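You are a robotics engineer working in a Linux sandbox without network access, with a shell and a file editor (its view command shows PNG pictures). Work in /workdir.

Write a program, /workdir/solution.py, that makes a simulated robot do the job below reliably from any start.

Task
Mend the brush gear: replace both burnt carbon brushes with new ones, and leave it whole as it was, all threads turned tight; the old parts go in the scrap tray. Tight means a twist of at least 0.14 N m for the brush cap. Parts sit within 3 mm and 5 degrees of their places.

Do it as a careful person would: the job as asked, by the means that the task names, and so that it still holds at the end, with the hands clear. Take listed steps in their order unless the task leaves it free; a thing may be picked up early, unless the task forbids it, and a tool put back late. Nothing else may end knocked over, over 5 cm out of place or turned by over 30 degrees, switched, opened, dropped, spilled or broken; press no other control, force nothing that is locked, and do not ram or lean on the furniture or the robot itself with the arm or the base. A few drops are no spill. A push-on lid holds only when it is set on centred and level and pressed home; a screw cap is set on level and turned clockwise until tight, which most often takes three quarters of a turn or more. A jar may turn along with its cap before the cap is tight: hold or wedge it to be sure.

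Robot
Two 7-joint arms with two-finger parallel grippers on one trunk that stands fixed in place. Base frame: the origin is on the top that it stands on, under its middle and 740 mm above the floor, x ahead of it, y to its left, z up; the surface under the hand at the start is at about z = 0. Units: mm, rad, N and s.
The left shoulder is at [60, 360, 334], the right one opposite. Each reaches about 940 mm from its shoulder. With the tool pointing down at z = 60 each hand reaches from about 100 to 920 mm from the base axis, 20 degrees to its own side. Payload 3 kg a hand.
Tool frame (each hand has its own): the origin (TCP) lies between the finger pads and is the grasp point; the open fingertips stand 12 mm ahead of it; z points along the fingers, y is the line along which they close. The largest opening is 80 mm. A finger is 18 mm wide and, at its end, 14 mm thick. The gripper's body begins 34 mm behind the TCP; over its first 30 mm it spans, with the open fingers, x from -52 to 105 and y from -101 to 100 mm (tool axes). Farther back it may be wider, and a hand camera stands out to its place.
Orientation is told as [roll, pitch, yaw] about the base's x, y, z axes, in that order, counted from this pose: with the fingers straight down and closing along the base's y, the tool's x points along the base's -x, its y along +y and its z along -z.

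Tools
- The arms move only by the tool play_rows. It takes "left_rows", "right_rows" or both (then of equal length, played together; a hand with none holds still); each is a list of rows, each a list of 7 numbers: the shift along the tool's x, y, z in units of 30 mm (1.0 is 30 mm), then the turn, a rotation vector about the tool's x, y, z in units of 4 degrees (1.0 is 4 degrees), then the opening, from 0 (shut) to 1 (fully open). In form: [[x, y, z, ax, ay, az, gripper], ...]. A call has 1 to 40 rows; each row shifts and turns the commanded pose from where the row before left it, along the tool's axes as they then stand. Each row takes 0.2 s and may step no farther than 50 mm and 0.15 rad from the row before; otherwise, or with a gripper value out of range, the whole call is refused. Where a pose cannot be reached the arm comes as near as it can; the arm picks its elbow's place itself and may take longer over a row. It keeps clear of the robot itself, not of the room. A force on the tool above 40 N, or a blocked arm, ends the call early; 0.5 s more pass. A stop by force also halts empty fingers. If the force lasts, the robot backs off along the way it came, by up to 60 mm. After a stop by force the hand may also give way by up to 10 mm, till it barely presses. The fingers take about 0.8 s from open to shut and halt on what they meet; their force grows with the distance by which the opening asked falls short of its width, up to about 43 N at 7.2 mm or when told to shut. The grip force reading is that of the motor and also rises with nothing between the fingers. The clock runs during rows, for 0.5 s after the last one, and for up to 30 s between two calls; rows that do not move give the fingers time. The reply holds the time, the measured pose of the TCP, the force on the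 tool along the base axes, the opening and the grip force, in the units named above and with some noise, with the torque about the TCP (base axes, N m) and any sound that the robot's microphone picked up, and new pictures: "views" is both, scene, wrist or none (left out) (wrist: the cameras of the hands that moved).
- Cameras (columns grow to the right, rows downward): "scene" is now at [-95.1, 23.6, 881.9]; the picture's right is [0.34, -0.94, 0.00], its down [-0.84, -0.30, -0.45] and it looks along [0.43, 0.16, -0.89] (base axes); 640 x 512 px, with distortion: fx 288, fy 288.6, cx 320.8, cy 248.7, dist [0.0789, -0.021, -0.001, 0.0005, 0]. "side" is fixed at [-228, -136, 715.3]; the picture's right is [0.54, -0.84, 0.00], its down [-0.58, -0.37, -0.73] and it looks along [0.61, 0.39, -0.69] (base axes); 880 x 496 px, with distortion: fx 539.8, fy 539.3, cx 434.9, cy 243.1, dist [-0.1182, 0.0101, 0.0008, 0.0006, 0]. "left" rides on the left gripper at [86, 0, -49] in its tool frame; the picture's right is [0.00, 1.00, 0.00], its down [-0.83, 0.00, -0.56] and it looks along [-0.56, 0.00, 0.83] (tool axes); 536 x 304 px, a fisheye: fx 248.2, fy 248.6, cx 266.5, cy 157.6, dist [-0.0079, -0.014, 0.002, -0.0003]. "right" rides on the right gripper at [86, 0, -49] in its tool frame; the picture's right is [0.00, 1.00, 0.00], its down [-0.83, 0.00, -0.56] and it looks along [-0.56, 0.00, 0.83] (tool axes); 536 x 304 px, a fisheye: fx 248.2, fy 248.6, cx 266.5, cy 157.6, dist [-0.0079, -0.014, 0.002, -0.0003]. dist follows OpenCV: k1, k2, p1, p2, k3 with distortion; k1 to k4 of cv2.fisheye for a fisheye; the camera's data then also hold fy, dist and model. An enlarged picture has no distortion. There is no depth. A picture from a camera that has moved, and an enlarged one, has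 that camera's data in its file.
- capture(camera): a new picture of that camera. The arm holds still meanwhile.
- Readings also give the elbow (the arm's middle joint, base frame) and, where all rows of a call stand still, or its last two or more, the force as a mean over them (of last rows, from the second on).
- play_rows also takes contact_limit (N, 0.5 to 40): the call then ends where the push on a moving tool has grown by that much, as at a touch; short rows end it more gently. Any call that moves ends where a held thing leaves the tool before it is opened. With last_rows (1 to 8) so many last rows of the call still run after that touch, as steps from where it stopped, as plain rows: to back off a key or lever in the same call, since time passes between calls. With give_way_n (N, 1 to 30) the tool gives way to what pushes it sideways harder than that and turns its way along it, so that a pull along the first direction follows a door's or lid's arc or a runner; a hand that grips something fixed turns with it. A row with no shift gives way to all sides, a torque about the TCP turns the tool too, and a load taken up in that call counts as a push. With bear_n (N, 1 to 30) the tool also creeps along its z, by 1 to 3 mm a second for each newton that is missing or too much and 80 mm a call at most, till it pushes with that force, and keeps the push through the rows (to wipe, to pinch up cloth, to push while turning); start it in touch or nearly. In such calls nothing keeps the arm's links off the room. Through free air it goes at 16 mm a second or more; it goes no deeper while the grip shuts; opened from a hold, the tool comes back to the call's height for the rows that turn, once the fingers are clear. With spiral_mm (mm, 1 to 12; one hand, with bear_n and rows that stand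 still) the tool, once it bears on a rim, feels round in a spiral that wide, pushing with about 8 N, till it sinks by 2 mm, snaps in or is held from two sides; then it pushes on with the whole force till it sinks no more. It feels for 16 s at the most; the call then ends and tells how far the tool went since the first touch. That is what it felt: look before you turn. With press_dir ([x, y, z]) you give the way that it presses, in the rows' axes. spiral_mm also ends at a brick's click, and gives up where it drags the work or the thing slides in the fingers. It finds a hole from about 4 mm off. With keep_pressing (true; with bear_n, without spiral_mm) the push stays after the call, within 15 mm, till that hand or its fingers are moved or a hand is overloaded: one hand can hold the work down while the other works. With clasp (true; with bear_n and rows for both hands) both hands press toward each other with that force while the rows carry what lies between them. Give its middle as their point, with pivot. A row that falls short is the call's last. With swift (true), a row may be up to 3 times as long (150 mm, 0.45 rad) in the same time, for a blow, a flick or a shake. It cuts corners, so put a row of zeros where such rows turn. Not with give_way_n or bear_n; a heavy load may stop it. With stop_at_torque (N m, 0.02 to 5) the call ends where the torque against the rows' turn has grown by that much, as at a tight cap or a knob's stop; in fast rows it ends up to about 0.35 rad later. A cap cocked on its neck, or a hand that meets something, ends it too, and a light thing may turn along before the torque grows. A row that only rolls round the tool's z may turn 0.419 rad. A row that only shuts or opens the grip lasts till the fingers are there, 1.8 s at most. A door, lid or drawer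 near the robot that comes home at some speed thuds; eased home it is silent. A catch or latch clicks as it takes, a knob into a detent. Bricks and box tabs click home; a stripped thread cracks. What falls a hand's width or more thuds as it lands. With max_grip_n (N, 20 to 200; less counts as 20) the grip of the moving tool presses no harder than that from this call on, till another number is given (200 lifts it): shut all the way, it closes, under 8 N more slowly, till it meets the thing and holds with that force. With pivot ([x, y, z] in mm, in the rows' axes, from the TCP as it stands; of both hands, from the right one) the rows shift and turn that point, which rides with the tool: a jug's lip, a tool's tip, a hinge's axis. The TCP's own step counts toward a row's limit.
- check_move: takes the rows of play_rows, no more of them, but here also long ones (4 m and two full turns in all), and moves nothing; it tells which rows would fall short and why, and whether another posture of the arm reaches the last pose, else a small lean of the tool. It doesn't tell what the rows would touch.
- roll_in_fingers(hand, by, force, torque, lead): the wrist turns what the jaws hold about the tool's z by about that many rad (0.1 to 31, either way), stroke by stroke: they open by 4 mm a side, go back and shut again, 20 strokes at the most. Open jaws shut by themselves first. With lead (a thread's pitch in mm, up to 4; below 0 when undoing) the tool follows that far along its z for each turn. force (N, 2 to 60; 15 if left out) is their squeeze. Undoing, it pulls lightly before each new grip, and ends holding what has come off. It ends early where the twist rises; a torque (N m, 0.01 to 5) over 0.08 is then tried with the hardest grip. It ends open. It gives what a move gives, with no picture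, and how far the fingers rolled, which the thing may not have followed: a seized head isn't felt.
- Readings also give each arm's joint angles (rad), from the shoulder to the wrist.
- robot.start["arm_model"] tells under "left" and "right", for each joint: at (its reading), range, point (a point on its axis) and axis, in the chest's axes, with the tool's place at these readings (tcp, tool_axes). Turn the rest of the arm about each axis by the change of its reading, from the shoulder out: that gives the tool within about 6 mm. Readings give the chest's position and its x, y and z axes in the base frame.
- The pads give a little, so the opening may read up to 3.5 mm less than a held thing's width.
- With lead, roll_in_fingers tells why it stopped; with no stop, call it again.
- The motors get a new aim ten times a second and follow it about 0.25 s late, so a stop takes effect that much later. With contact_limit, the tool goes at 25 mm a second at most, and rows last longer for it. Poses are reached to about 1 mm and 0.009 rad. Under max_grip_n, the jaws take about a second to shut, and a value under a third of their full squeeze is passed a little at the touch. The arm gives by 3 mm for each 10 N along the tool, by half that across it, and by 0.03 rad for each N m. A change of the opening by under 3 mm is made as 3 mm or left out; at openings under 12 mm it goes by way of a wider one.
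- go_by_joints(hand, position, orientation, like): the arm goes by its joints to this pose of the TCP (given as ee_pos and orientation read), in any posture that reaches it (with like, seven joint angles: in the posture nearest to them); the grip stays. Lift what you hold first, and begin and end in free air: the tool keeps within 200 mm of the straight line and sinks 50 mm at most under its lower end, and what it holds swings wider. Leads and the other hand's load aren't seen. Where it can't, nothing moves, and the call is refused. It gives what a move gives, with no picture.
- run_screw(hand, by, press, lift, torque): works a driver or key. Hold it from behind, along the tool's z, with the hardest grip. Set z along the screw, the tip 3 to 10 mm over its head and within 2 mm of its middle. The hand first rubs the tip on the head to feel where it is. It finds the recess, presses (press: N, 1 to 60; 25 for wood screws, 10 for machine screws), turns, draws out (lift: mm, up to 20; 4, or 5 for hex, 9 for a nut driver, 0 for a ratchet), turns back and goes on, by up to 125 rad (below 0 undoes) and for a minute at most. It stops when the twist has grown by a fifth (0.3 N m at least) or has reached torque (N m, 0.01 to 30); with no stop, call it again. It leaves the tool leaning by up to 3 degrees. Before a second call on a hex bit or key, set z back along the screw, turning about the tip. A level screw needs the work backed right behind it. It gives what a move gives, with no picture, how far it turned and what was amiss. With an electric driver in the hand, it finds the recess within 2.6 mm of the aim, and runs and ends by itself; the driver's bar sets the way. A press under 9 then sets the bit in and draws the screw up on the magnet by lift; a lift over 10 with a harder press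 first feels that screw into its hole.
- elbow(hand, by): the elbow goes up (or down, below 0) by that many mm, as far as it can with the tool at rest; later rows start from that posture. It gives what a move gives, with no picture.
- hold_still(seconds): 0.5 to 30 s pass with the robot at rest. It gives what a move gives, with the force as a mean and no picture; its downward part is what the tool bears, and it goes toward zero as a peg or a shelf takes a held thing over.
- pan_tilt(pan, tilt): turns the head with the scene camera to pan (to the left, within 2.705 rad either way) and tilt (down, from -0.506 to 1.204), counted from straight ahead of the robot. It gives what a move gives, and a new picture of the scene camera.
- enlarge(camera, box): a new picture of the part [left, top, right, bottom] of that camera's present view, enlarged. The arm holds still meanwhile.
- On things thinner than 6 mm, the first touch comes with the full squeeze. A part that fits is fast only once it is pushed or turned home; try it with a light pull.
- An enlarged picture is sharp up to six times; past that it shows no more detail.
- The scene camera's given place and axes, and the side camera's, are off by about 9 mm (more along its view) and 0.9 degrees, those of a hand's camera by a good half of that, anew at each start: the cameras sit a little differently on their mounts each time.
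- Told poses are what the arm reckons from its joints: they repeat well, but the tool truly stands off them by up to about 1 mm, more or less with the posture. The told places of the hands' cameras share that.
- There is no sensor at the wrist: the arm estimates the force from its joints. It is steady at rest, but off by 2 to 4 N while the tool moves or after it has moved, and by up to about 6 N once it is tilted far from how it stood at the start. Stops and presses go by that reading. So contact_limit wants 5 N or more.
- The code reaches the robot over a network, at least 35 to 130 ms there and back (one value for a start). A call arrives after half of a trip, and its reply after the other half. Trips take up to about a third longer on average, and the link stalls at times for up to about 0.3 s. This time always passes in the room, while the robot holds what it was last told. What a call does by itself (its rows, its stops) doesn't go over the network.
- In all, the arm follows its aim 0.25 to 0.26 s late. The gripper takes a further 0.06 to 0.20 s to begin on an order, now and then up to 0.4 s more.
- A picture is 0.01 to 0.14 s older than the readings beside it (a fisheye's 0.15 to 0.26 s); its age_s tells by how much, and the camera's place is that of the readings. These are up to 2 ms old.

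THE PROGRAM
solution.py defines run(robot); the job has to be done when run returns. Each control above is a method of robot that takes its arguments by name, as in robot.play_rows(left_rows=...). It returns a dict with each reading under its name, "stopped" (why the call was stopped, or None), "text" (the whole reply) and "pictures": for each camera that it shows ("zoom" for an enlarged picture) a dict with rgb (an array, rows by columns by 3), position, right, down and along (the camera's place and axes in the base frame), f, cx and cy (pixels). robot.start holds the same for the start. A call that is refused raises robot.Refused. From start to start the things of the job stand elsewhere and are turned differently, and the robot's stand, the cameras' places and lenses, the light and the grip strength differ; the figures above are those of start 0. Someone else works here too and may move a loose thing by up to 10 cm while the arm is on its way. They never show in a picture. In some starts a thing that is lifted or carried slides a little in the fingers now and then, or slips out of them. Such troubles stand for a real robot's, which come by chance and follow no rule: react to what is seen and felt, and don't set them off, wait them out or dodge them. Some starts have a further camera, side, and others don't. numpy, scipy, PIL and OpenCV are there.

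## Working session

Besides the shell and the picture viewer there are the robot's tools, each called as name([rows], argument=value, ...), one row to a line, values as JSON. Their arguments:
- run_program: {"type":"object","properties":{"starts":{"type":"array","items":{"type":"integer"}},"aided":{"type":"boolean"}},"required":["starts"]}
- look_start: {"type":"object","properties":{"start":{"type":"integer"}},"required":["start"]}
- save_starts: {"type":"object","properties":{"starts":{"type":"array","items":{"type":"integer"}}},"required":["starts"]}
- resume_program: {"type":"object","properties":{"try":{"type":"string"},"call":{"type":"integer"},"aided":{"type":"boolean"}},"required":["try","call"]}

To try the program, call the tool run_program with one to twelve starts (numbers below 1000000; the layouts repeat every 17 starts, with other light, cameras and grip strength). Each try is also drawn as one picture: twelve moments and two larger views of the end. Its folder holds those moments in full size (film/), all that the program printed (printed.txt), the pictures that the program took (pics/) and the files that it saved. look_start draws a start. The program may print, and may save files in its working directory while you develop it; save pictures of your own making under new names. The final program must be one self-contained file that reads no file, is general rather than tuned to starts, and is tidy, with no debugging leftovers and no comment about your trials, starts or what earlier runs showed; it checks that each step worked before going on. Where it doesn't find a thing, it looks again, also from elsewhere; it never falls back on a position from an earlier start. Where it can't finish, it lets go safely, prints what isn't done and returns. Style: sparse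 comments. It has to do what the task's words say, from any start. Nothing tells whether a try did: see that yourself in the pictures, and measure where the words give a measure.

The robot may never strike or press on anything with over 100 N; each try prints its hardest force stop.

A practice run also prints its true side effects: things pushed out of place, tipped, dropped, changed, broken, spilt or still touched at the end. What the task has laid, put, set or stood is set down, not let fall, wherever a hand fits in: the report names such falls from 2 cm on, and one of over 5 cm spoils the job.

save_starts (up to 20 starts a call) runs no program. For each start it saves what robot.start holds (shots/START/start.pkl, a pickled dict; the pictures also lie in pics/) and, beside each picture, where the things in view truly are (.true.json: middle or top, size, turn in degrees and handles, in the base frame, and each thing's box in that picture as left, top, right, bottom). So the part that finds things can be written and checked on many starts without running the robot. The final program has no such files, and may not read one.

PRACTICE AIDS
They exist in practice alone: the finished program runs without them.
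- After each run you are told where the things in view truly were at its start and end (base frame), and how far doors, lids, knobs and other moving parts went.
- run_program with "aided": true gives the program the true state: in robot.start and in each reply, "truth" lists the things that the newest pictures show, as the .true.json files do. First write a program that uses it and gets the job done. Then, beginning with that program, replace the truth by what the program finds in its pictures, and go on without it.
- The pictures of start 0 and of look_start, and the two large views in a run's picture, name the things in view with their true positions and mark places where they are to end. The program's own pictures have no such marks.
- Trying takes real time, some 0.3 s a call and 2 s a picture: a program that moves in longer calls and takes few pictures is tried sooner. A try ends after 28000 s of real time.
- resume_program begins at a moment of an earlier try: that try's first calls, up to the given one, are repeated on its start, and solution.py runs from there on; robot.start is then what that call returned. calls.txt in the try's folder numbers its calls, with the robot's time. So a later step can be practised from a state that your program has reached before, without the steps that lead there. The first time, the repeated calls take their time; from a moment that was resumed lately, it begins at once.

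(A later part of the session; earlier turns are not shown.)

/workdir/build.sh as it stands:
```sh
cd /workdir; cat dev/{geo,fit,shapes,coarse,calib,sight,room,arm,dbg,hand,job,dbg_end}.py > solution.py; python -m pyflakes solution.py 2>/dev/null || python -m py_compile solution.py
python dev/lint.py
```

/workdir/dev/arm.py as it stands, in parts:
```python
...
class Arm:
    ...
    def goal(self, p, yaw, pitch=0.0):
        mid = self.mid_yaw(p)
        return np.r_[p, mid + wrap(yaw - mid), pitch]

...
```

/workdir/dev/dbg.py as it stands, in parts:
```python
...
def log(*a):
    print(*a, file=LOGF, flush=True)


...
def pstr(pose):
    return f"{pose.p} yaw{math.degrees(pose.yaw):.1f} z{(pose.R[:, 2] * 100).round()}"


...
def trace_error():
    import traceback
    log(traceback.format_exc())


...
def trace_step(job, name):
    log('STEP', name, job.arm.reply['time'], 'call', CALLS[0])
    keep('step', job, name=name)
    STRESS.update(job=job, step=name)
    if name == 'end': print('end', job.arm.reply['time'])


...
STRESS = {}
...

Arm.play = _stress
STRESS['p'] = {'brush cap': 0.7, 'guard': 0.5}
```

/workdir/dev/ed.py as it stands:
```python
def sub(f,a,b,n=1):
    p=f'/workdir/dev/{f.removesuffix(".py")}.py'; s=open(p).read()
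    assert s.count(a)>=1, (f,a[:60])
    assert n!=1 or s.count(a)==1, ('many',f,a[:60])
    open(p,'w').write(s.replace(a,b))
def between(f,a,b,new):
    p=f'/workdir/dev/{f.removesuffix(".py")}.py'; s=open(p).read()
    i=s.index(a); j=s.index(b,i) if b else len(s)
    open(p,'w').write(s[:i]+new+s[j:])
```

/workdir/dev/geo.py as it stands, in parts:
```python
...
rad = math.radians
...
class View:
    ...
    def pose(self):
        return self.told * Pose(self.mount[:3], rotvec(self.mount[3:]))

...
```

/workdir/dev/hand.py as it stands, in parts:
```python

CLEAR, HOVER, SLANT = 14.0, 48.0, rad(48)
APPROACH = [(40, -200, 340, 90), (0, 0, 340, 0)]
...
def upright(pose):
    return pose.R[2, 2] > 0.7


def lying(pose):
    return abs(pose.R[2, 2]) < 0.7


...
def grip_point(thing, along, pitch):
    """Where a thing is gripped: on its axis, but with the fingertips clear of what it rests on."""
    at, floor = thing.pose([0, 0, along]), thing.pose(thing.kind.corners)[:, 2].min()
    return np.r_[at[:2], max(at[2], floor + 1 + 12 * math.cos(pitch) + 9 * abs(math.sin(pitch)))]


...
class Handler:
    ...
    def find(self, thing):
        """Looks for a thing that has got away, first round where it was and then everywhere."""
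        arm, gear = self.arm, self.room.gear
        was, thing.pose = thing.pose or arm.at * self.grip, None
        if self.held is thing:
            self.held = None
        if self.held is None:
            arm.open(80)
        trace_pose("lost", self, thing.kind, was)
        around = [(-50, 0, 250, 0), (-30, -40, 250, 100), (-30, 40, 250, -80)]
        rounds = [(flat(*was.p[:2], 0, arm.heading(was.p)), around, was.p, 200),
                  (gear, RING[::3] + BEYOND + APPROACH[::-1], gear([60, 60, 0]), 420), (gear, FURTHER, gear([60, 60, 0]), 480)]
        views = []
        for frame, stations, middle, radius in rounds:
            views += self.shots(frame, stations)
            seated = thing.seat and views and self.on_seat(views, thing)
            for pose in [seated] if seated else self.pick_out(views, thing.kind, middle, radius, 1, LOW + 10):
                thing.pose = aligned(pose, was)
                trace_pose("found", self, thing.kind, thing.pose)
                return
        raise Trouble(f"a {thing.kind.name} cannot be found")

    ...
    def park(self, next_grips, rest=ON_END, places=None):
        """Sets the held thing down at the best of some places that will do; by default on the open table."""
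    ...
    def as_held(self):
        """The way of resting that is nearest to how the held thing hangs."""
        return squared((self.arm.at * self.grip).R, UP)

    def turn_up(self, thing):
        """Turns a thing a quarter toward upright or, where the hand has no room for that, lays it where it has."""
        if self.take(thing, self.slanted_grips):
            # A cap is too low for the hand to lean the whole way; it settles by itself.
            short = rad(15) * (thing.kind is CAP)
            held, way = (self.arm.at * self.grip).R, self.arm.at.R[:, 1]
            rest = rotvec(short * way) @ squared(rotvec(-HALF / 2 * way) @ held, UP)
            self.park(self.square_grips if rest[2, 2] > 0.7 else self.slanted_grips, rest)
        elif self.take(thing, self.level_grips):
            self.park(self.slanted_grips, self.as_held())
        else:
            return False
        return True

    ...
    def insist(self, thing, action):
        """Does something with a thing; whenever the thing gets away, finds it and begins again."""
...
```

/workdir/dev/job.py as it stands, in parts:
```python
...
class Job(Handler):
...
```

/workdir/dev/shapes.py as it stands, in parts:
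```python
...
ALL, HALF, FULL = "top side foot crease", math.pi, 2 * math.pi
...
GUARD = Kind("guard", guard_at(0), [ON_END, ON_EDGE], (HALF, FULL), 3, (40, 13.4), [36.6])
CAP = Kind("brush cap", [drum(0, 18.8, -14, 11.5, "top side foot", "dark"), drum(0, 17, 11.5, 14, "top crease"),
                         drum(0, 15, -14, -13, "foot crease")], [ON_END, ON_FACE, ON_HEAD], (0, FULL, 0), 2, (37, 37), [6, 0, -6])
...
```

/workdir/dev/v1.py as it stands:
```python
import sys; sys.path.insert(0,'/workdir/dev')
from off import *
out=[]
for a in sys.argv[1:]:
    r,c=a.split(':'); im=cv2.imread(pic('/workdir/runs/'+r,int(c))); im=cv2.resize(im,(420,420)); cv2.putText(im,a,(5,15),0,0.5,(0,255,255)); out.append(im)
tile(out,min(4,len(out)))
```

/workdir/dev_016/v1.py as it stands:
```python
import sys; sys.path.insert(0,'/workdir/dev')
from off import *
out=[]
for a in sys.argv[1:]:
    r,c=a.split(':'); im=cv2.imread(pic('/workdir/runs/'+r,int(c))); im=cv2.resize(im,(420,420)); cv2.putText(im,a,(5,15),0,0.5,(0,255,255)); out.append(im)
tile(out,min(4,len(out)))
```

```bash
cd /workdir/dev; cat > e22.py <<'E'
from ed import *
sub('dbg.py',"""    if name == 'end': print""","""    if STRESS.get('tip'): _tip(job, name)
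    if name == 'end': print""")
sub('dbg.py',"Arm.play = _stress\n","""def _tip(job, name):
    thing = {'screwing on cap 1': job.caps and job.caps[0], 'screwing on cap 2': job.caps and job.caps[1], 'putting the guard back': job.guard}.get(name)
    if not thing: return
    try:
        job.insist(thing, lambda: job.turn_up(thing))
        log('NOTE TEST TIPPED', pstr(thing.pose)); print('test tipped', name, pstr(thing.pose))
        if name[-1] == '2':
            real = job.slanted_grips
            job.slanted_grips = lambda t: [(0, job.arm.goal(g[:3], g[3] + HALF, g[4])) for c, g in real(t)]
            try:
                for _ in range(2):
                    if lying(thing.pose): job.insist(thing, lambda: job.turn_up(thing))
            finally:
                del job.slanted_grips
            log('NOTE TEST TIPPED', pstr(thing.pose)); print('test tipped', name, pstr(thing.pose))
    except Trouble as why:
        trace_error(); print('test tip failed', why)
        if job.held: job.park(None, job.as_held())


Arm.play = _stress
STRESS['tip'] = True
""")
sub('dbg.py',"STRESS['p'] = {'brush cap': 0.7, 'guard': 0.5}","STRESS['p'] = {}")
E
python e22.py; cat dbg_end.py; cat >> dbg_end.py <<'E'


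if STRESS.get('tip'):
    _steps = Job.steps
    Job.steps = lambda self: [s for s in _steps(self) if 'brush' not in s[0]]
E
cd ..; bash build.sh
```

```text
_run = run


def run(robot):
    try:
        _run(Counting(robot))
    except Exception:
        import traceback
        log(traceback.format_exc()); print(traceback.format_exc().strip().split('\n')[-1])
unused: ['TRUTH', 'VERBOSE']
```

run_program(starts=[0,1,3,5], aided=true)

```text
start 0: the program ran to its end; ended at 466 s after 273 calls; force stops 0; side effects: none; picture: runs/038_start0/film.png
truly, at the start (base frame, mm): new carbon brush middle [179.0, 134.0, 23.0], turned -106.0 degrees; new carbon brush middle [239.0, 246.0, 23.0], turned 113.0 degrees; brush guard middle [290.0, 64.0, 104.0], turned -135.0 degrees; scrap top [456.0, 192.0, 4.0], turned 151.0 degrees; leaflet middle [568.0, -24.0, 133.0], turned -127.0 degrees; yellow coil middle [523.0, 460.0, 12.0], turned -116.0 degrees; blue coil middle [590.0, 392.0, 12.0], turned -139.0 degrees; blue coil middle [590.0, 534.0, 12.0], turned -150.0 degrees; hand nut middle [633.0, 315.0, 8.0], turned -135.0 degrees; scrap tray middle [456.0, 192.0, 15.0], turned 151.0 degrees; red coil middle [654.0, 463.0, 12.0], turned -155.0 degrees; connection board middle [721.0, 368.0, 9.0], turned -135.0 degrees
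truly, at the end (base frame, mm): new carbon brush middle [179.0, 134.0, 23.0], turned -106.0 degrees; new carbon brush middle [239.0, 246.0, 23.0], turned 113.0 degrees; brush guard middle [290.0, 64.0, 104.0], turned -135.0 degrees; scrap top [456.0, 192.0, 4.0], turned 151.0 degrees; scrap tray middle [456.0, 192.0, 15.0], turned 151.0 degrees; leaflet middle [568.0, -24.0, 133.0], turned -127.0 degrees
CLINGS
CLINGS
test tipped screwing on cap 1 [250. 328.  14.] yaw25.3 z[ -0.  -0. 100.]
test tipped screwing on cap 2 [250. 328.  14.] yaw-148.9 z[  0.   0. 100.]
test tipped screwing on cap 2 [250. 328.  14.] yaw-148.9 z[  0.   0. 100.]
test tipped putting the guard back [304.  328.   19.4] yaw45.4 z[  0.   0. 100.]
end 465.7

start 1: the program ran to its end; ended at 541 s after 377 calls; force stops 0; side effects: none; picture: runs/038_start1/film.png
truly, at the start (base frame, mm): new carbon brush middle [231.0, 426.0, 23.0], turned 59.0 degrees; new carbon brush middle [340.0, 293.0, 23.0], turned 44.0 degrees; brush guard middle [325.0, 99.0, 104.0], turned -135.0 degrees; scrap top [487.0, 224.0, 4.0], turned -30.0 degrees; leaflet middle [639.0, 59.0, 133.0], turned -130.0 degrees; yellow coil middle [559.0, 495.0, 12.0], turned -116.0 degrees; blue coil middle [626.0, 569.0, 12.0], turned -150.0 degrees; scrap tray middle [487.0, 224.0, 15.0], turned -30.0 degrees; blue coil middle [626.0, 428.0, 12.0], turned -139.0 degrees; red coil middle [689.0, 499.0, 12.0], turned -155.0 degrees
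truly, at the end (base frame, mm): new carbon brush middle [231.0, 426.0, 23.0], turned 59.0 degrees; new carbon brush middle [340.0, 293.0, 23.0], turned 44.0 degrees; brush guard middle [325.0, 99.0, 104.0], turned -135.0 degrees; scrap top [487.0, 224.0, 4.0], turned -30.0 degrees; scrap tray middle [487.0, 224.0, 15.0], turned -30.0 degrees; leaflet middle [639.0, 59.0, 133.0], turned -130.0 degrees
test tip failed there is no room to set a brush cap down
CLINGS
test tip failed there is no room to set a brush cap down
test tip failed there is no room to set a guard down
end 540.6

start 3: the program ran to its end; ended at 504 s after 283 calls; force stops 1, the hardest at 47 N; side effects: none; picture: runs/038_start3/film.png
truly, at the start (base frame, mm): new carbon brush middle [94.0, 56.0, 23.0], turned -133.0 degrees; new carbon brush middle [189.0, 81.0, 23.0], turned 163.0 degrees; brush guard middle [219.0, -7.0, 104.0], turned -135.0 degrees; scrap top [369.0, 123.0, 4.0], turned 135.0 degrees; leaflet middle [510.0, -24.0, 133.0], turned -135.0 degrees; blue coil middle [520.0, 322.0, 12.0], turned -139.0 degrees; hand nut middle [562.0, 244.0, 8.0], turned -135.0 degrees; red coil middle [583.0, 392.0, 12.0], turned -155.0 degrees; connection board middle [651.0, 297.0, 9.0], turned -135.0 degrees; yellow coil middle [453.0, 389.0, 12.0], turned -116.0 degrees; blue coil middle [520.0, 463.0, 12.0], turned -150.0 degrees; scrap tray middle [369.0, 123.0, 15.0], turned 135.0 degrees
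truly, at the end (base frame, mm): new carbon brush middle [94.0, 56.0, 23.0], turned -133.0 degrees; new carbon brush middle [189.0, 81.0, 23.0], turned 163.0 degrees; brush cap middle [244.0, 18.0, 94.0], turned -90.0 degrees; brush cap middle [194.0, -32.0, 94.0], turned -120.0 degrees; brush guard middle [115.0, 135.0, 59.0], turned -150.0 degrees; scrap top [369.0, 123.0, 4.0], turned 135.0 degrees; leaflet middle [510.0, -24.0, 133.0], turned -135.0 degrees; scrap tray middle [369.0, 123.0, 15.0], turned 135.0 degrees
test tipped screwing on cap 1 [232. 328.  14.] yaw25.6 z[  0.  -0. 100.]
test tipped screwing on cap 2 [232. 328.  14.] yaw-77.3 z[  0.  -0. 100.]
test tipped screwing on cap 2 [232. 328.  14.] yaw-77.3 z[  0.  -0. 100.]
test tipped putting the guard back [106.  130.   58.5] yaw102.7 z[87. 50.  0.]
LOST a guard is not in its place
lost guard [106.  130.   58.5] yaw102.7 z[87. 50.  0.] 414.6
Stopped: a guard cannot be found. Not done: putting the guard back, taking the hand away.

start 5: the program ran to its end; ended at 771 s after 384 calls; force stops 0; side effects: none; picture: runs/038_start5/film.png
truly, at the start (base frame, mm): new carbon brush middle [252.0, 280.0, 23.0], turned 91.0 degrees; new carbon brush middle [134.0, 94.0, 23.0], turned 109.0 degrees; brush guard middle [255.0, 28.0, 104.0], turned -135.0 degrees; scrap top [418.0, 164.0, 4.0], turned -148.0 degrees; leaflet middle [523.0, -34.0, 133.0], turned -132.0 degrees; yellow coil middle [488.0, 424.0, 12.0], turned -116.0 degrees; blue coil middle [555.0, 357.0, 12.0], turned -139.0 degrees; scrap tray middle [418.0, 164.0, 15.0], turned -148.0 degrees; hand nut middle [598.0, 279.0, 8.0], turned -135.0 degrees; blue coil middle [555.0, 499.0, 12.0], turned -150.0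 degrees; red coil middle [619.0, 428.0, 12.0], turned -155.0 degrees
truly, at the end (base frame, mm): 
test tip failed there is no room to set a brush cap down
test tipped screwing on cap 2 [304. 382.  14.] yaw-34.6 z[  0.   0. 100.]
test tipped screwing on cap 2 [304. 382.  14.] yaw-34.6 z[  0.   0. 100.]
test tipped putting the guard back [232.  166.   58.5] yaw-168.2 z[50. 87.  0.]
LOST a guard is not in its place
lost guard [232.  166.   58.5] yaw-168.2 z[50. 87.  0.] 442.4
found guard [274.6 220.2  19.4] yaw-111.9 z[  0.   0. 100.] 477.2
LOST the fingers cannot get round a guard
lost guard [274.6 220.2  19.4] yaw-111.9 z[  0.   0. 100.] 486.8
found guard [277.2 219.6  19.4] yaw-111.9 z[  0.   0. 100.] 517.8
LOST a guard is not in its place
lost guard [277.2 219.6  19.4] yaw-111.9 z[  0.   0. 100.] 526.3
found guard [276.9 219.1  19.4] yaw-112.2 z[  0.   0. 100.] 561.0
LOST a guard is not in its place
lost guard [276.9 219.1  19.4] yaw-112.2 z[  0.   0. 100.] 569.6
found guard [276.8 219.4  19.4] yaw-112.2 z[  0.   0. 100.] 603.6
LOST a guard is not in its place
lost guard [276.8 219.4  19.4] yaw-112.2 z[  0.   0. 100.] 612.1
found guard [277.4 219.9  19.4] yaw-111.9 z[  0.   0. 100.] 643.4
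LOST a guard is not in its place
lost guard [277.4 219.9  19.4] yaw-111.9 z[  0.   0. 100.] 651.9
found guard [276.9 219.3  19.4] yaw-112.1 z[  0.   0. 100.] 684.7
LOST a guard is not in its place
lost guard [276.9 219.3  19.4] yaw-112.1 z[  0.   0. 100.] 693.2
found guard [277.1 218.6  19.4] yaw-112.2 z[  0.   0. 100.] 726.3
LOST a guard is not in its place
lost guard [277.1 218.6  19.4] yaw-112.2 z[  0.   0. 100.] 734.9
found guard [278.7 219.4  19.4] yaw-113.0 z[  0.   0. 100.] 768.0
Stopped: a guard keeps getting away. Not done: putting the guard back, taking the hand away.
```

```bash
cd /workdir; sed -n '/STEP screwing on cap 1/,/TEST TIPPED/p' runs/038_start0/log.txt | grep -v '^    [a-rt-z~^]\|^  File' | sed 's/z\[ *-\?0\. *-\?0\. *100\.\]//g; s/  */ /g; s/\.0\b//g' | cut -c1-170 | head -40; echo; sed -n '/STEP screwing on cap 1/,/Trouble/p' runs/038_start1/log.txt | grep -v '^    [a-rt-z~^]\|^  File' | sed 's/z\[ *-\?0\. *-\?0\. *100\.\]//g; s/  */ /g; s/\.0\b//g' | cut -c1-170 | head -30
```

```text
STEP screwing on cap 1 189.3 call 101
NOTE grips 2
 short [([304, 328, 20], 120, 48)] row 4, 5, 6, 7 (row 4: the arm would meet the other arm; short by 36 mm and 0.07 rad; no clear posture reaches the last pose fro
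 short [([304, 328, 20], 120, 48)] row 5, 6, 7, 8, 9 (row 5: the arm would meet the other arm; short by 54 mm and 0.175 rad; no clear posture reaches the last pose
 short [([304, 328, 20], 90, 48)] row 5, 6, 7 (row 5: the arm would meet the other arm; short by 107 mm and 0.244 rad; no clear posture reaches the last pose from
 short [([304, 328, 20], 90, 48)] row 5, 6, 7, 8, 9 (row 5: the arm would meet the other arm; short by 34 mm and 0.122 rad; no clear posture reaches the last pose
NOTE grips 52
 t195.2 n17 p[303.3 327.6 67.3] y115.5 p0 w61.8 f[0.4 1.4 1.5] tz-0.16 e[ 216. -100. 456.] 
GLANCE 108 brush cap [304. 328. 14.] yaw-29.6 -> [307.1 328.4 14. ] yaw-1.5 0.66 TRUE [306, 328, 14] yaw-135 tilt0
 t196.4 n1 p[307.5 328.9 50.5] y115.3 p0 w61.8 f[0. 1.6 0.1] tz-0.14 e[217. -95. 443.] 
 t198.5 n7 p[306.8 328.5 19.7] y115.3 p0 w61.8 f[-1.9 1. 1.6] tz0.12 e[218. -89. 424.] {'contact_limit': 12}
 t200 n2 p[306.9 328.4 19.7] y115.3 p0 w37.1 f[-1.8 1. 1.6] tz0.12 e[218. -89. 424.] {'max_grip_n': 200}
 t203 n3 p[307. 328.2 31.1] y115.3 p0 w37.1 f[-1.1 1.3 -1.6] tz-0.14 e[217. -91. 432.] 
 t205.2 n7 p[250.3 327.8 48.3] y115.3 p0.2 w37.1 f[ 0.8 2.5 -1.7] tz-0.07 e[199. -92. 459.] 
 t206.8 n5 p[250.2 328.4 31.1] y115.3 p0.2 w37.1 f[ 0.1 2.7 -0.6] tz0.19 e[200. -88. 448.] {'contact_limit': 8}
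 t209.7 n16 p[249.8 328.9 19.7] y115.3 p0.2 w37.1 f[1.2 1.6 0.8] tz0.11 e[200. -85. 440.] {'contact_limit': 6} stopped in row 11 (right hand): the force on the tool chang
 t210.9 n1 p[249.8 328.9 19.6] y115.3 p0.2 w56 f[1.3 1.5 0.4] tz0.11 e[200. -85. 440.] 
 t212.2 n3 p[249.3 328.6 48.2] y115.3 p0.2 w56 f[ 0.4 1.5 -0.9] tz-0.2 e[199. -92. 458.] 
 t213.9 n1 p[249.5 328.9 47.8] y115.3 p0.2 w37.1 f[ 0.2 1.2 -0.4] tz-0.21 e[199. -92. 458.] 
NOTE CLINGS
 t216.4 n9 p[250.2 330.1 19.4] y115.3 p0.2 w37.1 f[ 1.7 -2.8 10.7] tz0.08 e[200. -84. 440.] 
 t217.7 n2 p[251.4 330.2 17. ] y121.3 p0.2 w56.3 f[3.8 2.9 5.9] tz0.07 e[203. -85. 437.] 
 t218.5 n1 p[251.3 330.2 16.9] y121.3 p0.2 w56.3 f[3.6 3.1 5.7] tz0.07 e[203. -85. 437.] 
 t219.9 n3 p[247.7 327.3 44. ] y115.3 p0.2 w56 f[ 0.2 3.6 -1.2] tz0.06 e[199. -92. 457.] 
 t221 n1 p[247.7 327.4 44.1] y115.3 p0.2 w37.1 f[ 0.1 3.6 -1.2] tz0.06 e[199. -91. 457.] 
NOTE CLINGS
 t223.2 n8 p[249.9 330.1 19.5] y115.3 p0.2 w37.1 f[-0.6 -1.3 10.7] tz0.01 e[201. -85. 440.] 
 t224.5 n2 p[250. 328.9 13.1] y121.3 p0.2 w56 f[-0.8 -0.1 -0.1] tz0.02 e[203. -84. 435.] 
 t225.3 n1 p[250. 328.9 13. ] y121.3 p0.2 w56 f[-0.9 0. -0.1] tz0.02 e[203. -84. 435.] 
 t226.7 n3 p[249.8 328.9 48.6] y115.3 p0.2 w56 f[-1. 0.8 -1.9] tz-0.04 e[199. -92. 458.] 
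 t228 n1 p[249.7 328.9 48.4] y115.3 p0.2 w0 f[-1.1 0.8 -1.9] tz-0.03 e[199. -92. 458.] 
NOTE TEST TIPPED [250. 328. 14.] yaw25.3 

STEP screwing on cap 1 194.1 call 106
NOTE grips 1
 short [([286, 256, 20], 120, 48)] row 4, 5, 6, 7 (row 4: the arm would meet the other arm; short by 11 mm and 0.367 rad; no clear posture reaches the last pose fr
 short [([286, 256, 20], 120, 48)] row 9, 10, 11 (row 9: the arm would meet the other arm; short by 62 mm and 0 rad; no clear posture reaches the last pose from 
NOTE grips 22
 t196.9 n8 p[286. 255.2 67.5] y234.9 p-0 w62 f[-2. 0. 1.3] tz-0.04 e[ 270. -162. 487.] 
GLANCE 111 brush cap [286. 256. 14.] yaw-90.7 -> [286.2 258.5 14. ] yaw-6.4 0.59 TRUE [287, 257, 14] yaw75 tilt0
 t198.3 n1 p[286.3 258.9 49.8] y234.9 p0 w62 f[-1.7 -0.6 1. ] tz0.05 e[ 272. -155. 475.] 
 t200.1 n6 p[285.7 258.9 19.5] y234.9 p0 w62 f[-0.9 -0.6 0.3] tz-0.15 e[ 274. -146. 457.] {'contact_limit': 12}
 t201.5 n2 p[285.7 258.9 19.6] y234.9 p0 w37.2 f[-0.9 -0.5 0.4] tz-0.15 e[ 274. -146. 457.] {'max_grip_n': 200}
 short [([358, 472, 68], 235, 0)] row 3, 4, 5, 6 (row 3: the arm is stretched; short by 77 mm and 0 rad; no clear posture reaches the last pose from here)
 short [([358, 472, 68], 235, 0)] row 6, 7, 8 (row 6: the arm is stretched; short by 83 mm and 0 rad; no clear posture reaches the last pose from here)
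 short [([358, 472, 68], 265, 0)] row 3, 4, 5, 6 (row 3: the arm is stretched; short by 76 mm and 0.175 rad; no clear posture reaches the last pose from here)
 short [([358, 472, 68], 265, 0)] row 6, 7, 8, 9 (row 6: the arm is stretched; short by 83 mm and 0 rad; no clear posture reaches the last pose from here)
 short [([358, 472, 68], 205, 0)] row 3, 4, 5, 6 (row 3: the arm is stretched; short by 77 mm and 0.175 rad; no clear posture reaches the last pose from here)
 short [([358, 472, 68], 205, 0)] row 6, 7, 8 (row 6: the arm is stretched; short by 83 mm and 0 rad; no clear posture reaches the last pose from here)
 short [([358, 472, 68], 175, 0)] row 3, 4, 5, 6 (row 3: the arm is stretched; short by 77 mm and 0.349 rad; no clear posture reaches the last pose from here)
 short [([358, 472, 68], 175, 0)] row 6, 7, 8 (row 6: the arm is stretched; short by 83 mm and 0 rad; no clear posture reaches the last pose from here)
 short [([358, 472, 68], 145, 0)] row 4, 5, 6, 7 (row 4: the arm is stretched; short by 77 mm and 0.524 rad; no clear posture reaches the last pose from here)
 short [([358, 472, 68], 145, 0)] row 7, 8, 9, 10 (row 7: the arm is stretched; short by 83 mm and 0 rad; no clear posture reaches the last pose from here)
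 short [([358, 472, 68], 115, 0)] row 4, 5, 6, 7 (row 4: the arm is stretched; short by 77 mm and 0.698 rad; no clear posture reaches the last pose from here)
 short [([358, 472, 68], 115, 0)] row 7, 8, 9, 10 (row 7: the arm is stretched; short by 84 mm and 0 rad; no clear posture reaches the last pose from here)
 short [([358, 472, 68], -35, 0)] row 6, 7, 8, 9, 10, 11 (row 6: the arm is stretched; short by 14 mm and 0.262 rad; no clear posture reaches the last pose from h
 short [([358, 472, 68], -35, 0)] row 11, 12, 13, 14 (row 11: the arm is stretched; short by 82 mm and 0 rad; no clear posture reaches the last pose from here)
 short [([358, 472, 68], 85, 0)] row 4, 5, 6, 7, 8 (row 4: the arm is stretched; short by 21 mm and 0.244 rad; no clear posture reaches the last pose from here)
 short [([358, 472, 68], 85, 0)] row 8, 9, 10, 11 (row 8: the arm is stretched; short by 84 mm and 0 rad; no clear posture reaches the last pose from here)
 short [([358, 472, 68], -5, 0)] row 6, 7, 8, 9, 10 (row 6: the arm is stretched; short by 40 mm and 0.698 rad; no clear posture reaches the last pose from here)
 short [([358, 472, 68], -5, 0)] row 10, 11, 12 (row 10: the arm is stretched; short by 84 mm and 0 rad; no clear posture reaches the last pose from here)
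 short [([358, 472, 68], 55, 0)] row 5, 6, 7, 8, 9 (row 5: the arm is stretched; short by 33 mm and 0.454 rad; no clear posture reaches the last pose from here)
 short [([358, 472, 68], 55, 0)] row 9, 10, 11 (row 9: the arm is stretched; short by 85 mm and 0 rad; no clear posture reaches the last pose from here)
```

```bash
cd /workdir; grep -E "GLANCE.*guard|FOUND guard|seed guard" runs/038_start5/log.txt | sed 's/  */ /g' | cut -c1-200 | head -30; c=$(grep -E "GLANCE.*guard" runs/038_start5/log.txt | awk '{print "038_start5:"$2}' | head -4); python dev/v1.py $c
```

```text
GLANCE 238 guard [178. 148. 19.4] yaw105.0 z[ 0. 0. 100.] -> [176.9 147.4 19.4] yaw104.7 z[ 0. 0. 100.] 0.76 TRUE [178.0, 149.0, 30.0] yaw-75.0 tilt0
GLANCE 252 guard [232. 166. 58.5] yaw-168.2 z[50. 87. 0.] -> [224.6 168.8 19.4] yaw14.3 z[ 0. 0. 100.] 0.16 TRUE [238.0, 175.0, 59.0] yaw-120.0 tilt90
 seed guard 0@272,218:0.58>0.31
 seed guard 0@260,170:0.32>0.13
 seed guard 0@290,266:0.25>0.20
 seed guard 0@224,206:0.18>0.13
 seed guard 1@272,218:0.50>0.37
 seed guard 1@290,266:0.31>0.23
 seed guard 1@260,170:0.29>0.21
 seed guard 1@224,206:0.18>0.25
GLANCE 266 guard [277.5 216.3 23.5] yaw-113.3 z[-92. 40. 0.] -> [274.6 220.2 19.4] yaw68.1 z[ 0. 0. 100.] 0.47 TRUE [271.0, 216.0, 30.0] yaw-113.0 tilt180
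FOUND guard [274.6 220.2 19.4] yaw-111.9 z[ 0. 0. 100.] TRUE [271.0, 216.0, 30.0] yaw-113.0 tilt180 
GLANCE 269 guard [274.6 220.2 19.4] yaw-111.9 z[ 0. 0. 100.] -> [279.4 219.4 19.4] yaw68.7 z[ 0. 0. 100.] 0.32 TRUE [271.0, 216.0, 30.0] yaw-113.0 tilt180
 seed guard 0@273,212:0.57>0.31
 seed guard 0@255,164:0.28>0.16
 seed guard 0@285,260:0.27>0.17
 seed guard 0@471,410:0.25>0.02
 seed guard 1@273,212:0.50>0.35
 seed guard 1@471,416:0.38>0.15
 seed guard 1@291,260:0.29>0.30
 seed guard 1@237,176:0.27>0.19
 seed guard 1@285,164:0.25>0.21
GLANCE 286 guard [278.8 215.2 23.5] yaw-113.0 z[-92. 39. 0.] -> [277.2 219.6 19.4] yaw68.1 z[ 0. 0. 100.] 0.46 
FOUND guard [277.2 219.6 19.4] yaw-111.9 z[ 0. 0. 100.] 
GLANCE 289 guard [277.2 219.6 19.4] yaw-111.9 z[ 0. 0. 100.] -> [276.4 207.1 19.4] yaw67.3 z[ 0. 0. 100.] 0.29 
 seed guard 0@275,218:0.55>0.33
 seed guard 0@257,170:0.32>0.15
 seed guard 0@473,410:0.25>0.02
 seed guard 0@287,266:0.24>0.12
 seed guard 1@275,218:0.50>0.34
```

View /workdir/tmp/m.png

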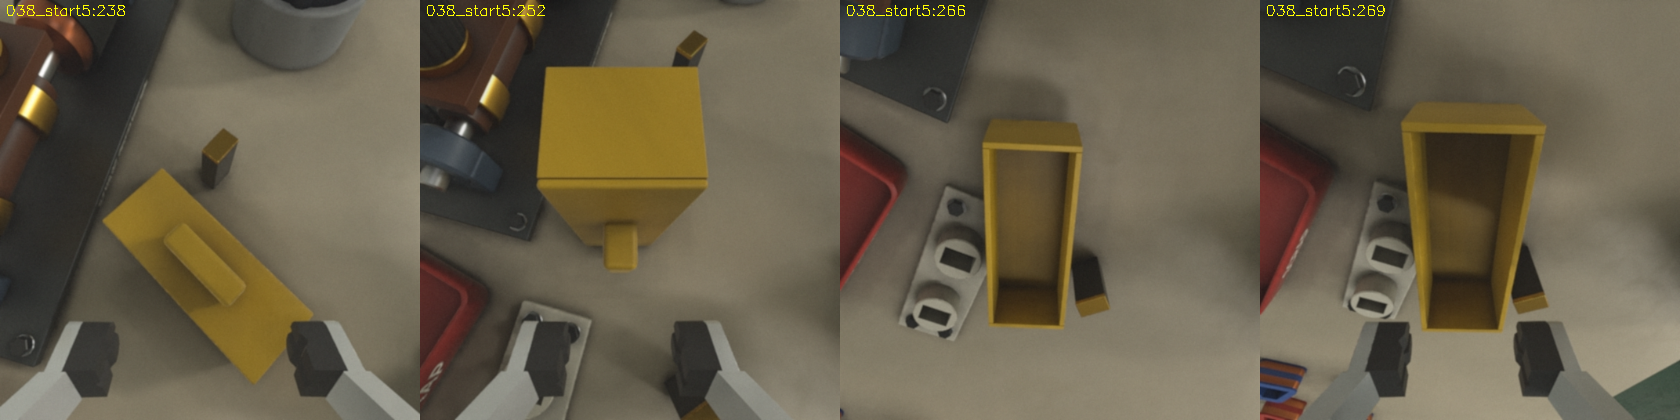

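```bash
cd /workdir/dev; cat > e23.py <<'E'
from ed import *
sub('hand.py','CLEAR, HOVER, SLANT = 14.0, 48.0, rad(48)','CLEAR, HOVER = 14.0, 48.0')
sub('hand.py','''        pose = thing.pose
        yaws = [math.atan2(pose.R[1, 2], pose.R[0, 2])] if lying(pose) else np.radians(np.arange(0, 360, 30))
        return [(0, self.arm.goal(grip_point(thing, thing.kind.hold, SLANT), yaw, SLANT)) for yaw in yaws]''','''        pose, slant = thing.pose, rad(35 if thing.kind is CAP else 48)
        yaws = [math.atan2(pose.R[1, 2], pose.R[0, 2])] if lying(pose) else np.radians(np.arange(0, 360, 30))
        return [(0, self.arm.goal(grip_point(thing, thing.kind.hold, slant), yaw, slant)) for yaw in yaws]''')
sub('hand.py','''            short = rad(15) * (thing.kind is CAP)''','''            short = rad(22) * (thing.kind is CAP)''')
between('dbg.py','def _tip(job, name):','Arm.play = _stress','''def _tip(job, name):
    thing = {'screwing on cap 1': job.caps and job.caps[0], 'screwing on cap 2': job.caps and job.caps[1], 'putting the guard back': job.guard}.get(name)
    if not thing: return
    real = job.slanted_grips
    try:
        if thing.kind is GUARD:
            job.slanted_grips = lambda t: [(0, job.arm.goal(grip_point(t, t.kind.hold, rad(48)), t.pose.yaw + s * HALF / 2, rad(48))) for s in (-1, 1)] if upright(t.pose) else real(t)
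        elif name[-1] == '2':
            job.slanted_grips = lambda t: [(0, job.arm.goal(g[:3], g[3] + HALF * lying(t.pose), g[4])) for c, g in real(t)]
        for _ in range(5):
            if upright(thing.pose) or name[-1] == '2' and lying(thing.pose):
                job.insist(thing, lambda: job.turn_up(thing))
        log('NOTE TEST TIPPED', pstr(thing.pose)); print('test tipped', name, pstr(thing.pose))
    except Trouble as why:
        trace_error(); print('test tip failed', why)
        if job.held: job.park(None, job.as_held())
    job.__dict__.pop('slanted_grips', None)


''')
between('dbg_end.py',"\n\nif STRESS.get('tip')",None,'')
E
python e23.py; cd ..; bash build.sh
```

```text
attr? 1054 job __dict__
unused: ['VERBOSE', 'TRUTH']
```

run_program(starts=[0,1,11,13], aided=true)

```text
start 0: the program ran to its end; ended at 378 s after 466 calls; force stops 0; side effects: br cap0 is still touched; picture: runs/039_start0/film.png
truly, at the start (base frame, mm): new carbon brush middle [179.0, 134.0, 23.0], turned -106.0 degrees; new carbon brush middle [239.0, 246.0, 23.0], turned 113.0 degrees; brush guard middle [290.0, 64.0, 104.0], turned -135.0 degrees; scrap top [456.0, 192.0, 4.0], turned 151.0 degrees; leaflet middle [568.0, -24.0, 133.0], turned -127.0 degrees; yellow coil middle [523.0, 460.0, 12.0], turned -116.0 degrees; blue coil middle [590.0, 392.0, 12.0], turned -139.0 degrees; blue coil middle [590.0, 534.0, 12.0], turned -150.0 degrees; hand nut middle [633.0, 315.0, 8.0], turned -135.0 degrees; scrap tray middle [456.0, 192.0, 15.0], turned 151.0 degrees; red coil middle [654.0, 463.0, 12.0], turned -155.0 degrees; connection board middle [721.0, 368.0, 9.0], turned -135.0 degrees
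truly, at the end (base frame, mm): new carbon brush middle [315.0, 88.0, 81.0], turned -135.0 degrees; new carbon brush middle [265.0, 38.0, 81.0], turned 45.0 degrees; brush cap middle [304.0, 329.0, 14.0], turned -135.0 degrees; brush guard middle [213.0, 184.0, 30.0], turned 165.0 degrees; burnt carbon brush middle [483.0, 179.0, 27.0], turned -135.0 degrees; burnt carbon brush middle [439.0, 205.0, 27.0], turned -135.0 degrees; scrap top [456.0, 192.0, 4.0], turned 151.0 degrees; scrap tray middle [456.0, 192.0, 15.0], turned 151.0 degrees; yellow coil middle [523.0, 460.0, 12.0], turned -116.0 degrees; blue coil middle [590.0, 392.0, 12.0], turned -139.0 degrees; hand nut middle [633.0, 315.0, 8.0], turned -135.0 degrees; blue coil middle [590.0, 534.0, 12.0], turned -150.0 degrees; red coil middle [654.0, 463.0, 12.0], turned -155.0 degrees; connection board middle [721.0, 368.0, 9.0], turned -135.0 degrees; leaflet middle [568.0, -24.0, 133.0], turned -127.0 degrees
slid new brush 244.8
MISS new brush
test tip failed there is no room to set a brush cap down
<run_path>.Trouble: there is no room to set a brush cap down

start 1: the program ran to its end; ended at 525 s after 402 calls; force stops 0; side effects: none; picture: runs/039_start1/film.png
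truly, at the start (base frame, mm): new carbon brush middle [231.0, 426.0, 23.0], turned 59.0 degrees; new carbon brush middle [340.0, 293.0, 23.0], turned 44.0 degrees; brush guard middle [325.0, 99.0, 104.0], turned -135.0 degrees; scrap top [487.0, 224.0, 4.0], turned -30.0 degrees; leaflet middle [639.0, 59.0, 133.0], turned -130.0 degrees; yellow coil middle [559.0, 495.0, 12.0], turned -116.0 degrees; blue coil middle [626.0, 569.0, 12.0], turned -150.0 degrees; scrap tray middle [487.0, 224.0, 15.0], turned -30.0 degrees; blue coil middle [626.0, 428.0, 12.0], turned -139.0 degrees; red coil middle [689.0, 499.0, 12.0], turned -155.0 degrees
truly, at the end (base frame, mm): new carbon brush middle [301.0, 74.0, 81.0], turned 45.0 degrees; new carbon brush middle [350.0, 124.0, 81.0], turned 45.0 degrees; brush cap middle [350.0, 124.0, 94.0], turned -119.0 degrees; brush cap middle [299.0, 197.0, 14.0], turned 15.0 degrees; brush guard middle [211.0, 168.0, 30.0], turned -102.0 degrees; burnt carbon brush middle [513.0, 210.0, 27.0], turned -135.0 degrees; burnt carbon brush middle [465.0, 236.0, 27.0], turned -135.0 degrees; scrap top [487.0, 224.0, 4.0], turned -30.0 degrees; scrap tray middle [487.0, 224.0, 15.0], turned -30.0 degrees; leaflet middle [639.0, 59.0, 133.0], turned -130.0 degrees
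LOST a part has slipped from the fingers
lost brush cap [301.9 214.8 132.6] yaw-28.9 z[ -0.   0. 100.] 169.3
found brush cap [297.1 197.2  14. ] yaw2.4 z[  0.   0. 100.] 186.4
slid new brush 281.4
MISS new brush
test tipped screwing on cap 1 [232.  274.   22.7] yaw-60.0 z[80. 46. 37.]
test tipped screwing on cap 2 [297.1 197.2  14. ] yaw2.4 z[  0.   0. 100.]
Stopped: the hand cannot get at a brush cap. Not done: screwing on cap 2, putting the guard back, taking the hand away.

start 11: the program ran to its end; ended at 1053 s after 786 calls; force stops 1, the hardest at 40 N; side effects: none; picture: runs/039_start11/film.png
truly, at the start (base frame, mm): new carbon brush middle [232.0, 167.0, 23.0], turned 140.0 degrees; new carbon brush middle [460.0, 364.0, 23.0], turned -171.0 degrees; brush guard middle [290.0, 64.0, 104.0], turned -135.0 degrees; scrap top [492.0, 188.0, 4.0], turned -117.0 degrees; leaflet middle [561.0, -50.0, 133.0], turned -142.0 degrees; yellow coil middle [523.0, 460.0, 12.0], turned -116.0 degrees; blue coil middle [590.0, 392.0, 12.0], turned -139.0 degrees; scrap tray middle [492.0, 188.0, 15.0], turned -117.0 degrees; blue coil middle [590.0, 534.0, 12.0], turned -150.0 degrees; hand nut middle [633.0, 315.0, 8.0], turned -135.0 degrees; red coil middle [654.0, 463.0, 12.0], turned -155.0 degrees
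truly, at the end (base frame, mm): new carbon brush middle [265.0, 39.0, 81.0], turned -135.0 degrees; new carbon brush middle [315.0, 88.0, 81.0], turned -135.0 degrees; brush guard middle [290.0, 64.0, 104.0], turned -135.0 degrees; burnt carbon brush middle [482.0, 164.0, 27.0], turned -135.0 degrees; burnt carbon brush middle [506.0, 213.0, 27.0], turned -135.0 degrees; scrap top [492.0, 188.0, 4.0], turned -117.0 degrees; leaflet middle [561.0, -50.0, 133.0], turned -142.0 degrees; scrap tray middle [492.0, 188.0, 15.0], turned -117.0 degrees
ound a brush cap
lost brush cap [303.2 329.6  14. ] yaw3.0 z[  0.   0. 100.] 513.4
found brush cap [302.4 329.6  14. ] yaw5.9 z[  0.   0. 100.] 526.9
LOST the fingers cannot get round a brush cap
lost brush cap [302.9 329.4  14. ] yaw-0.4 z[  0.   0. 100.] 538.9
found brush cap [302.6 329.5  14. ] yaw5.3 z[  0.   0. 100.] 550.2
LOST the fingers cannot get round a brush cap
lost brush cap [303.5 329.5  14. ] yaw-1.5 z[  0.   0. 100.] 562.3
found brush cap [302.3 329.7  14. ] yaw-7.7 z[  0.   0. 100.] 573.2
LOST the fingers cannot get round a brush cap
lost brush cap [303.3 329.7  14. ] yaw-3.7 z[  0.   0. 100.] 585.3
found brush cap [302.5 329.7  14. ] yaw6.3 z[  0.   0. 100.] 596.5
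LOST the fingers cannot get round a brush cap
lost brush cap [303.1 329.8  14. ] yaw-1.7 z[  0.   0. 100.] 607.9
found brush cap [302.5 329.7  14. ] yaw0.9 z[  0.   0. 100.] 618.7
LOST the fingers cannot get round a brush cap
lost brush cap [303.1 329.8  14. ] yaw2.8 z[  0.   0. 100.] 630.0
found brush cap [302.5 329.5  14. ] yaw2.0 z[  0.   0. 100.] 641.2
test tip failed a brush cap keeps getting away
LOST the fingers have missed a part
lost guard [248.8 219.3  19.4] yaw134.7 z[  0.   0. 100.] 763.0
found guard [248.1 221.5  19.4] yaw134.6 z[  0.   0. 100.] 777.3
LOST the fingers have missed a part
lost guard [247.9 220.4  19.4] yaw134.6 z[  0.   0. 100.] 792.8
found guard [247.2 222.4  19.4] yaw134.6 z[  0.   0. 100.] 806.5
LOST the fingers have missed a part
lost guard [246.9 221.1  19.4] yaw134.6 z[  0.   0. 100.] 822.3
found guard [246.6 224.   19.4] yaw134.3 z[  0.   0. 100.] 836.0
LOST the fingers have missed a part
lost guard [246.1 222.7  19.4] yaw134.4 z[  0.   0. 100.] 854.3
found guard [245.3 225.   19.4] yaw134.3 z[  0.   0. 100.] 868.5
LOST the fingers have missed a part
lost guard [245.1 223.6  19.4] yaw134.3 z[  0.   0. 100.] 886.5
found guard [245.3 226.   19.4] yaw134.2 z[  0.   0. 100.] 900.5
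LOST the fingers have missed a part
lost guard [244.8 224.8  19.4] yaw134.1 z[  0.   0. 100.] 915.1
found guard [243.7 228.   19.4] yaw133.8 z[  0.   0. 100.] 930.2
LOST the fingers have missed a part
lost guard [242.6 226.7  19.4] yaw134.0 z[  0.   0. 100.] 947.0
found guard [242.3 229.6  19.4] yaw134.1 z[  0.   0. 100.] 962.8
LOST the fingers have missed a part
lost guard [241.9 228.3  19.4] yaw134.1 z[  0.   0. 100.] 982.0
found guard [240.4 231.2  19.4] yaw134.3 z[  0.   0. 100.] 998.2
test tip failed a guard keeps getting away
slid guard 1016.8
MISS guard
end 1053.3

start 13: the program ran to its end; ended at 584 s after 394 calls; force stops 0; side effects: none; picture: runs/039_start13/film.png
truly, at the start (base frame, mm): new carbon brush middle [327.0, 311.0, 23.0], turned 62.0 degrees; new carbon brush middle [430.0, 430.0, 23.0], turned 156.0 degrees; brush guard middle [290.0, 64.0, 104.0], turned -135.0 degrees; scrap top [462.0, 209.0, 4.0], turned -146.0 degrees; leaflet middle [558.0, -40.0, 133.0], turned -144.0 degrees; yellow coil middle [523.0, 460.0, 12.0], turned -116.0 degrees; scrap tray middle [462.0, 209.0, 15.0], turned -146.0 degrees; blue coil middle [590.0, 534.0, 12.0], turned -150.0 degrees; blue coil middle [590.0, 392.0, 12.0], turned -139.0 degrees; red coil middle [654.0, 463.0, 12.0], turned -155.0 degrees
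truly, at the end (base frame, mm): new carbon brush middle [315.0, 89.0, 81.0], turned 45.0 degrees; new carbon brush middle [265.0, 39.0, 81.0], turned -135.0 degrees; brush cap middle [315.0, 88.0, 94.0], turned 174.0 degrees; brush cap middle [250.0, 220.0, 14.0], turned -71.0 degrees; brush guard middle [178.0, 129.0, 30.0], turned -105.0 degrees; burnt carbon brush middle [442.0, 196.0, 27.0], turned -135.0 degrees; burnt carbon brush middle [484.0, 225.0, 27.0], turned -135.0 degrees; scrap top [462.0, 209.0, 4.0], turned -146.0 degrees; scrap tray middle [462.0, 209.0, 15.0], turned -146.0 degrees; yellow coil middle [523.0, 460.0, 12.0], turned -116.0 degrees; blue coil middle [590.0, 392.0, 12.0], turned -139.0 degrees; leaflet middle [558.0, -40.0, 133.0], turned -144.0 degrees
test tipped screwing on cap 1 [196.  238.   22.7] yaw120.0 z[80. 46. 37.]
test tipped screwing on cap 2 [250.  220.   19.3] yaw60.4 z[ 19.  33. -93.]
Stopped: there is no room to set a brush cap down. Not done: screwing on cap 2, putting the guard back, taking the hand away.
```

```bash
cd /workdir; f() { grep -v '^    [a-rt-z~^]\|^  File' | sed 's/z\[ *-\?0\. *-\?0\. *100\.\]//g; s/  */ /g; s/\.0\b//g; s/no clear posture.*//' | cut -c1-150; }; echo 0; sed -n '/STEP screwing on cap 1/,$p' runs/039_start0/log.txt | f | awk '!/short/ || (++n<=4) || n%25==0' | head -30; echo 1;  sed -n '/STEP screwing on cap 2/,$p' runs/039_start1/log.txt | f | awk '!/short/ || (++n<=6)' | head -30; echo 13; sed -n '/STEP screwing on cap 2/,$p' runs/039_start13/log.txt | f | awk '!/short/ || (++n<=3)' | grep -v "^ t" | head -40
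```

```text
0
STEP screwing on cap 1 305.8 call 188
NOTE grips 9
 t311.4 n18 p[290.2 304.1 60.1] y240 p35 w61.8 f[ 0.4 -0.6 1. ] tz-0.14 e[108. -80. 495.] 
GLANCE 191 brush cap [304. 328. 14.] yaw-29.6 -> [304.4 331.1 14. ] yaw-0.3 0.56 TRUE [303, 329, 14] yaw-135 tilt0
 t312.7 n1 p[296.4 316.5 44.6] y240 p35 w61.8 f[ 0. -0.9 1. ] tz-0.07 e[115. -71. 477.] 
 t314.6 n6 p[305. 331.2 19.7] y240 p35 w61.8 f[-0.9 -0.1 -0.8] tz-0.27 e[135. -64. 449.] {'contact_limit': 12}
 t316 n2 p[304. 331.2 19.4] y240 p35 w37.1 f[-1.4 0.5 -0.8] tz-0.21 e[134. -64. 449.] {'max_grip_n': 200}
 short [([223, 290, 65], 210, -33)] row 1, 2, 3, 4, 5 (row 1: joint 3 at its end (1 is at the shoulder); short by 28 mm and 0 rad; another posture of 
 short [([223, 290, 65], 210, -33)] row 1, 4, 5, 6, 7, 8, 9 (row 1: joint 3 at its end (1 is at the shoulder); short by 41 mm and 0 rad; another postu
 short [([241, 272, 65], 210, -33)] row 1, 2, 3, 4, 5 (row 1: joint 3 at its end (1 is at the shoulder); short by 28 mm and 0 rad; another posture of 
 short [([241, 272, 65], 210, -33)] row 1, 4, 5, 6, 7, 8, 9, 10 (row 1: joint 3 at its end (1 is at the shoulder); short by 41 mm and 0 rad; another p
 short [([263, 346, 65], 180, -33)] row 1, 2, 3, 4 (row 1: joint 3 at its end (1 is at the shoulder); short by 28 mm and 0 rad; another posture of the
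 short [([209, 364, 65], 180, -33)] row 1, 2, 3, 4, 5, 6 (row 1: joint 3 at its end (1 is at the shoulder); short by 28 mm and 0 rad; another posture 
 short [([385, 384, 65], 30, -33)] row 1 (row 1: joint 3 at its end (1 is at the shoulder); short by 41 mm and 0 rad; another posture of the arm reach
 short [([245, 364, 65], 180, -33)] row 1, 4, 5, 6, 7 (row 1: joint 3 at its end (1 is at the shoulder); short by 41 mm and 0 rad; another posture of 
 short [([396, 427, 65], 60, -33)] row 1 (row 1: joint 3 at its end (1 is at the shoulder); short by 41 mm and 0 rad; another posture of the arm reach
 short [([439, 402, 65], 30, -33)] row 1 (row 1: joint 3 at its end (1 is at the shoulder); short by 41 mm and 0 rad; another posture of the arm reach
Traceback (most recent call last):
<run_path>.Trouble: there is no room to set a brush cap down

 short [([344, 358, 59], 240, 35)] row 1, 2, 3, 4 (row 1: joint 3 at its end (1 is at the shoulder); short by 24 mm and 0 rad; another posture of the 
 short [([272, 286, 59], 240, 35)] row 1 (row 1: joint 3 at its end (1 is at the shoulder); short by 24 mm and 0 rad; another posture of the arm reach
 short [([424, 386, 59], 210, 35)] row 1 (row 1: joint 3 at its end (1 is at the shoulder); short by 24 mm and 0 rad; another posture of the arm reach
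 short [([264, -188, 59], 60, 35)] row 1, 3, 4, 5, 6, 7, 8, 9 (row 1: joint 3 at its end (1 is at the shoulder); short by 8 mm and 0 rad; another post
Traceback (most recent call last):
<run_path>.Trouble: there is no room to set a brush cap down
1
STEP screwing on cap 2 520.9 call 400
NOTE grips 0
NOTE grips 0
NOTE grips 0
NOTE grips 0
NOTE grips 0
NOTE grips 0
NOTE grips 0
NOTE grips 0
NOTE grips 0
NOTE grips 0
NOTE TEST TIPPED [297.1 197.2 14. ] yaw2.4 
NOTE grips 0
Traceback (most recent call last):
<run_path>.Trouble: the hand cannot get at a brush cap

 t523.2 n1 p[349.5 123.8 142.9] y237 p0.1 w64.5 f[-2.6 -0.2 -1.7] tz-0.02 e[ 250. -267. 583.] 
 t525 n6 p[349. 123.8 260. ] y237 p0.1 w64.5 f[-1.3 0.4 -0.5] tz-0.07 e[ 188. -293. 627.] 
13
STEP screwing on cap 2 440 call 277
NOTE grips 11
GLANCE 280 brush cap [304. 364. 14.] yaw-27.2 -> [304.5 366.7 14. ] yaw-0.3 0.54 TRUE [304, 365, 14] yaw134 tilt0
NOTE grips 1
GLANCE 295 brush cap [250. 256. 22.7] yaw-120 z[46. 80. 37.] -> [251.9 263.2 18.8] yaw-119.5 z[-49. -87. 0.] 0.57 TRUE [251, 262, 19] yaw-30 tilt90
NOTE grips 1
 short [([249, 258, 19], 60, 35)] row 2, 3, 4, 5, 6, 7, 8 (row 2: the arm would meet the robot's body; short by 3 mm and 0.157 rad; another posture of
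GLANCE 300 brush cap [251.9 263.2 18.8] yaw-3 z[-49. -87. 0.] -> [251.3 261.9 18.8] yaw60.3 z[49. 87. 0.] 0.72 TRUE [251, 262, 19] yaw-30 tilt90
NOTE grips 1
 short [([254, 267, 19], 240, 35)] row 2, 3, 4, 5, 6, 7, 8 (row 2: the arm would meet the other arm; short by 7 mm and 0.541 rad; another posture of t
GLANCE 305 brush cap [251.3 261.9 18.8] yaw176.9 z[49. 87. 0.] -> [252.2 263.3 18.8] yaw60.4 z[49. 87. 0.] 0.62 TRUE [251, 262, 19] yaw-30 tilt90
NOTE TEST TIPPED [250. 220. 19.3] yaw60.4 z[ 19. 33. -93.]
NOTE grips 2
GLANCE 320 brush cap [250. 220. 19.3] yaw60.4 z[ 19. 33. -93.] -> [257.5 229.1 14. ] yaw4.1 z[ 0. -0. -100.] 0.53 TRUE [257, 229, 14] yaw-101 tilt180
NOTE grips 1
 short [([257, 229, 16], 120, 35)] row 2, 3, 4 (row 2: the arm would meet the other arm; short by 1 mm and 0.07 rad; another posture of the arm reache
NOTE grips 28
GLANCE 327 brush cap [257.5 229.1 14. ] yaw4.1 z[ 0. -0. -100.] -> [257.2 228.3 14. ] yaw1 z[ 0. -0. -100.] 0.63 TRUE [257, 229, 14] yaw-101 tilt180
NOTE grips 2
GLANCE 342 brush cap [250. 220. 14.] yaw-3.5 z[ 0. 0. -100.] -> [249.7 220.5 14. ] yaw-0 z[ -0. -0. -100.] 0.44 TRUE [250, 220, 14] yaw-71 tilt180
Traceback (most recent call last):
<run_path>.Trouble: there is no room to set a brush cap down
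```

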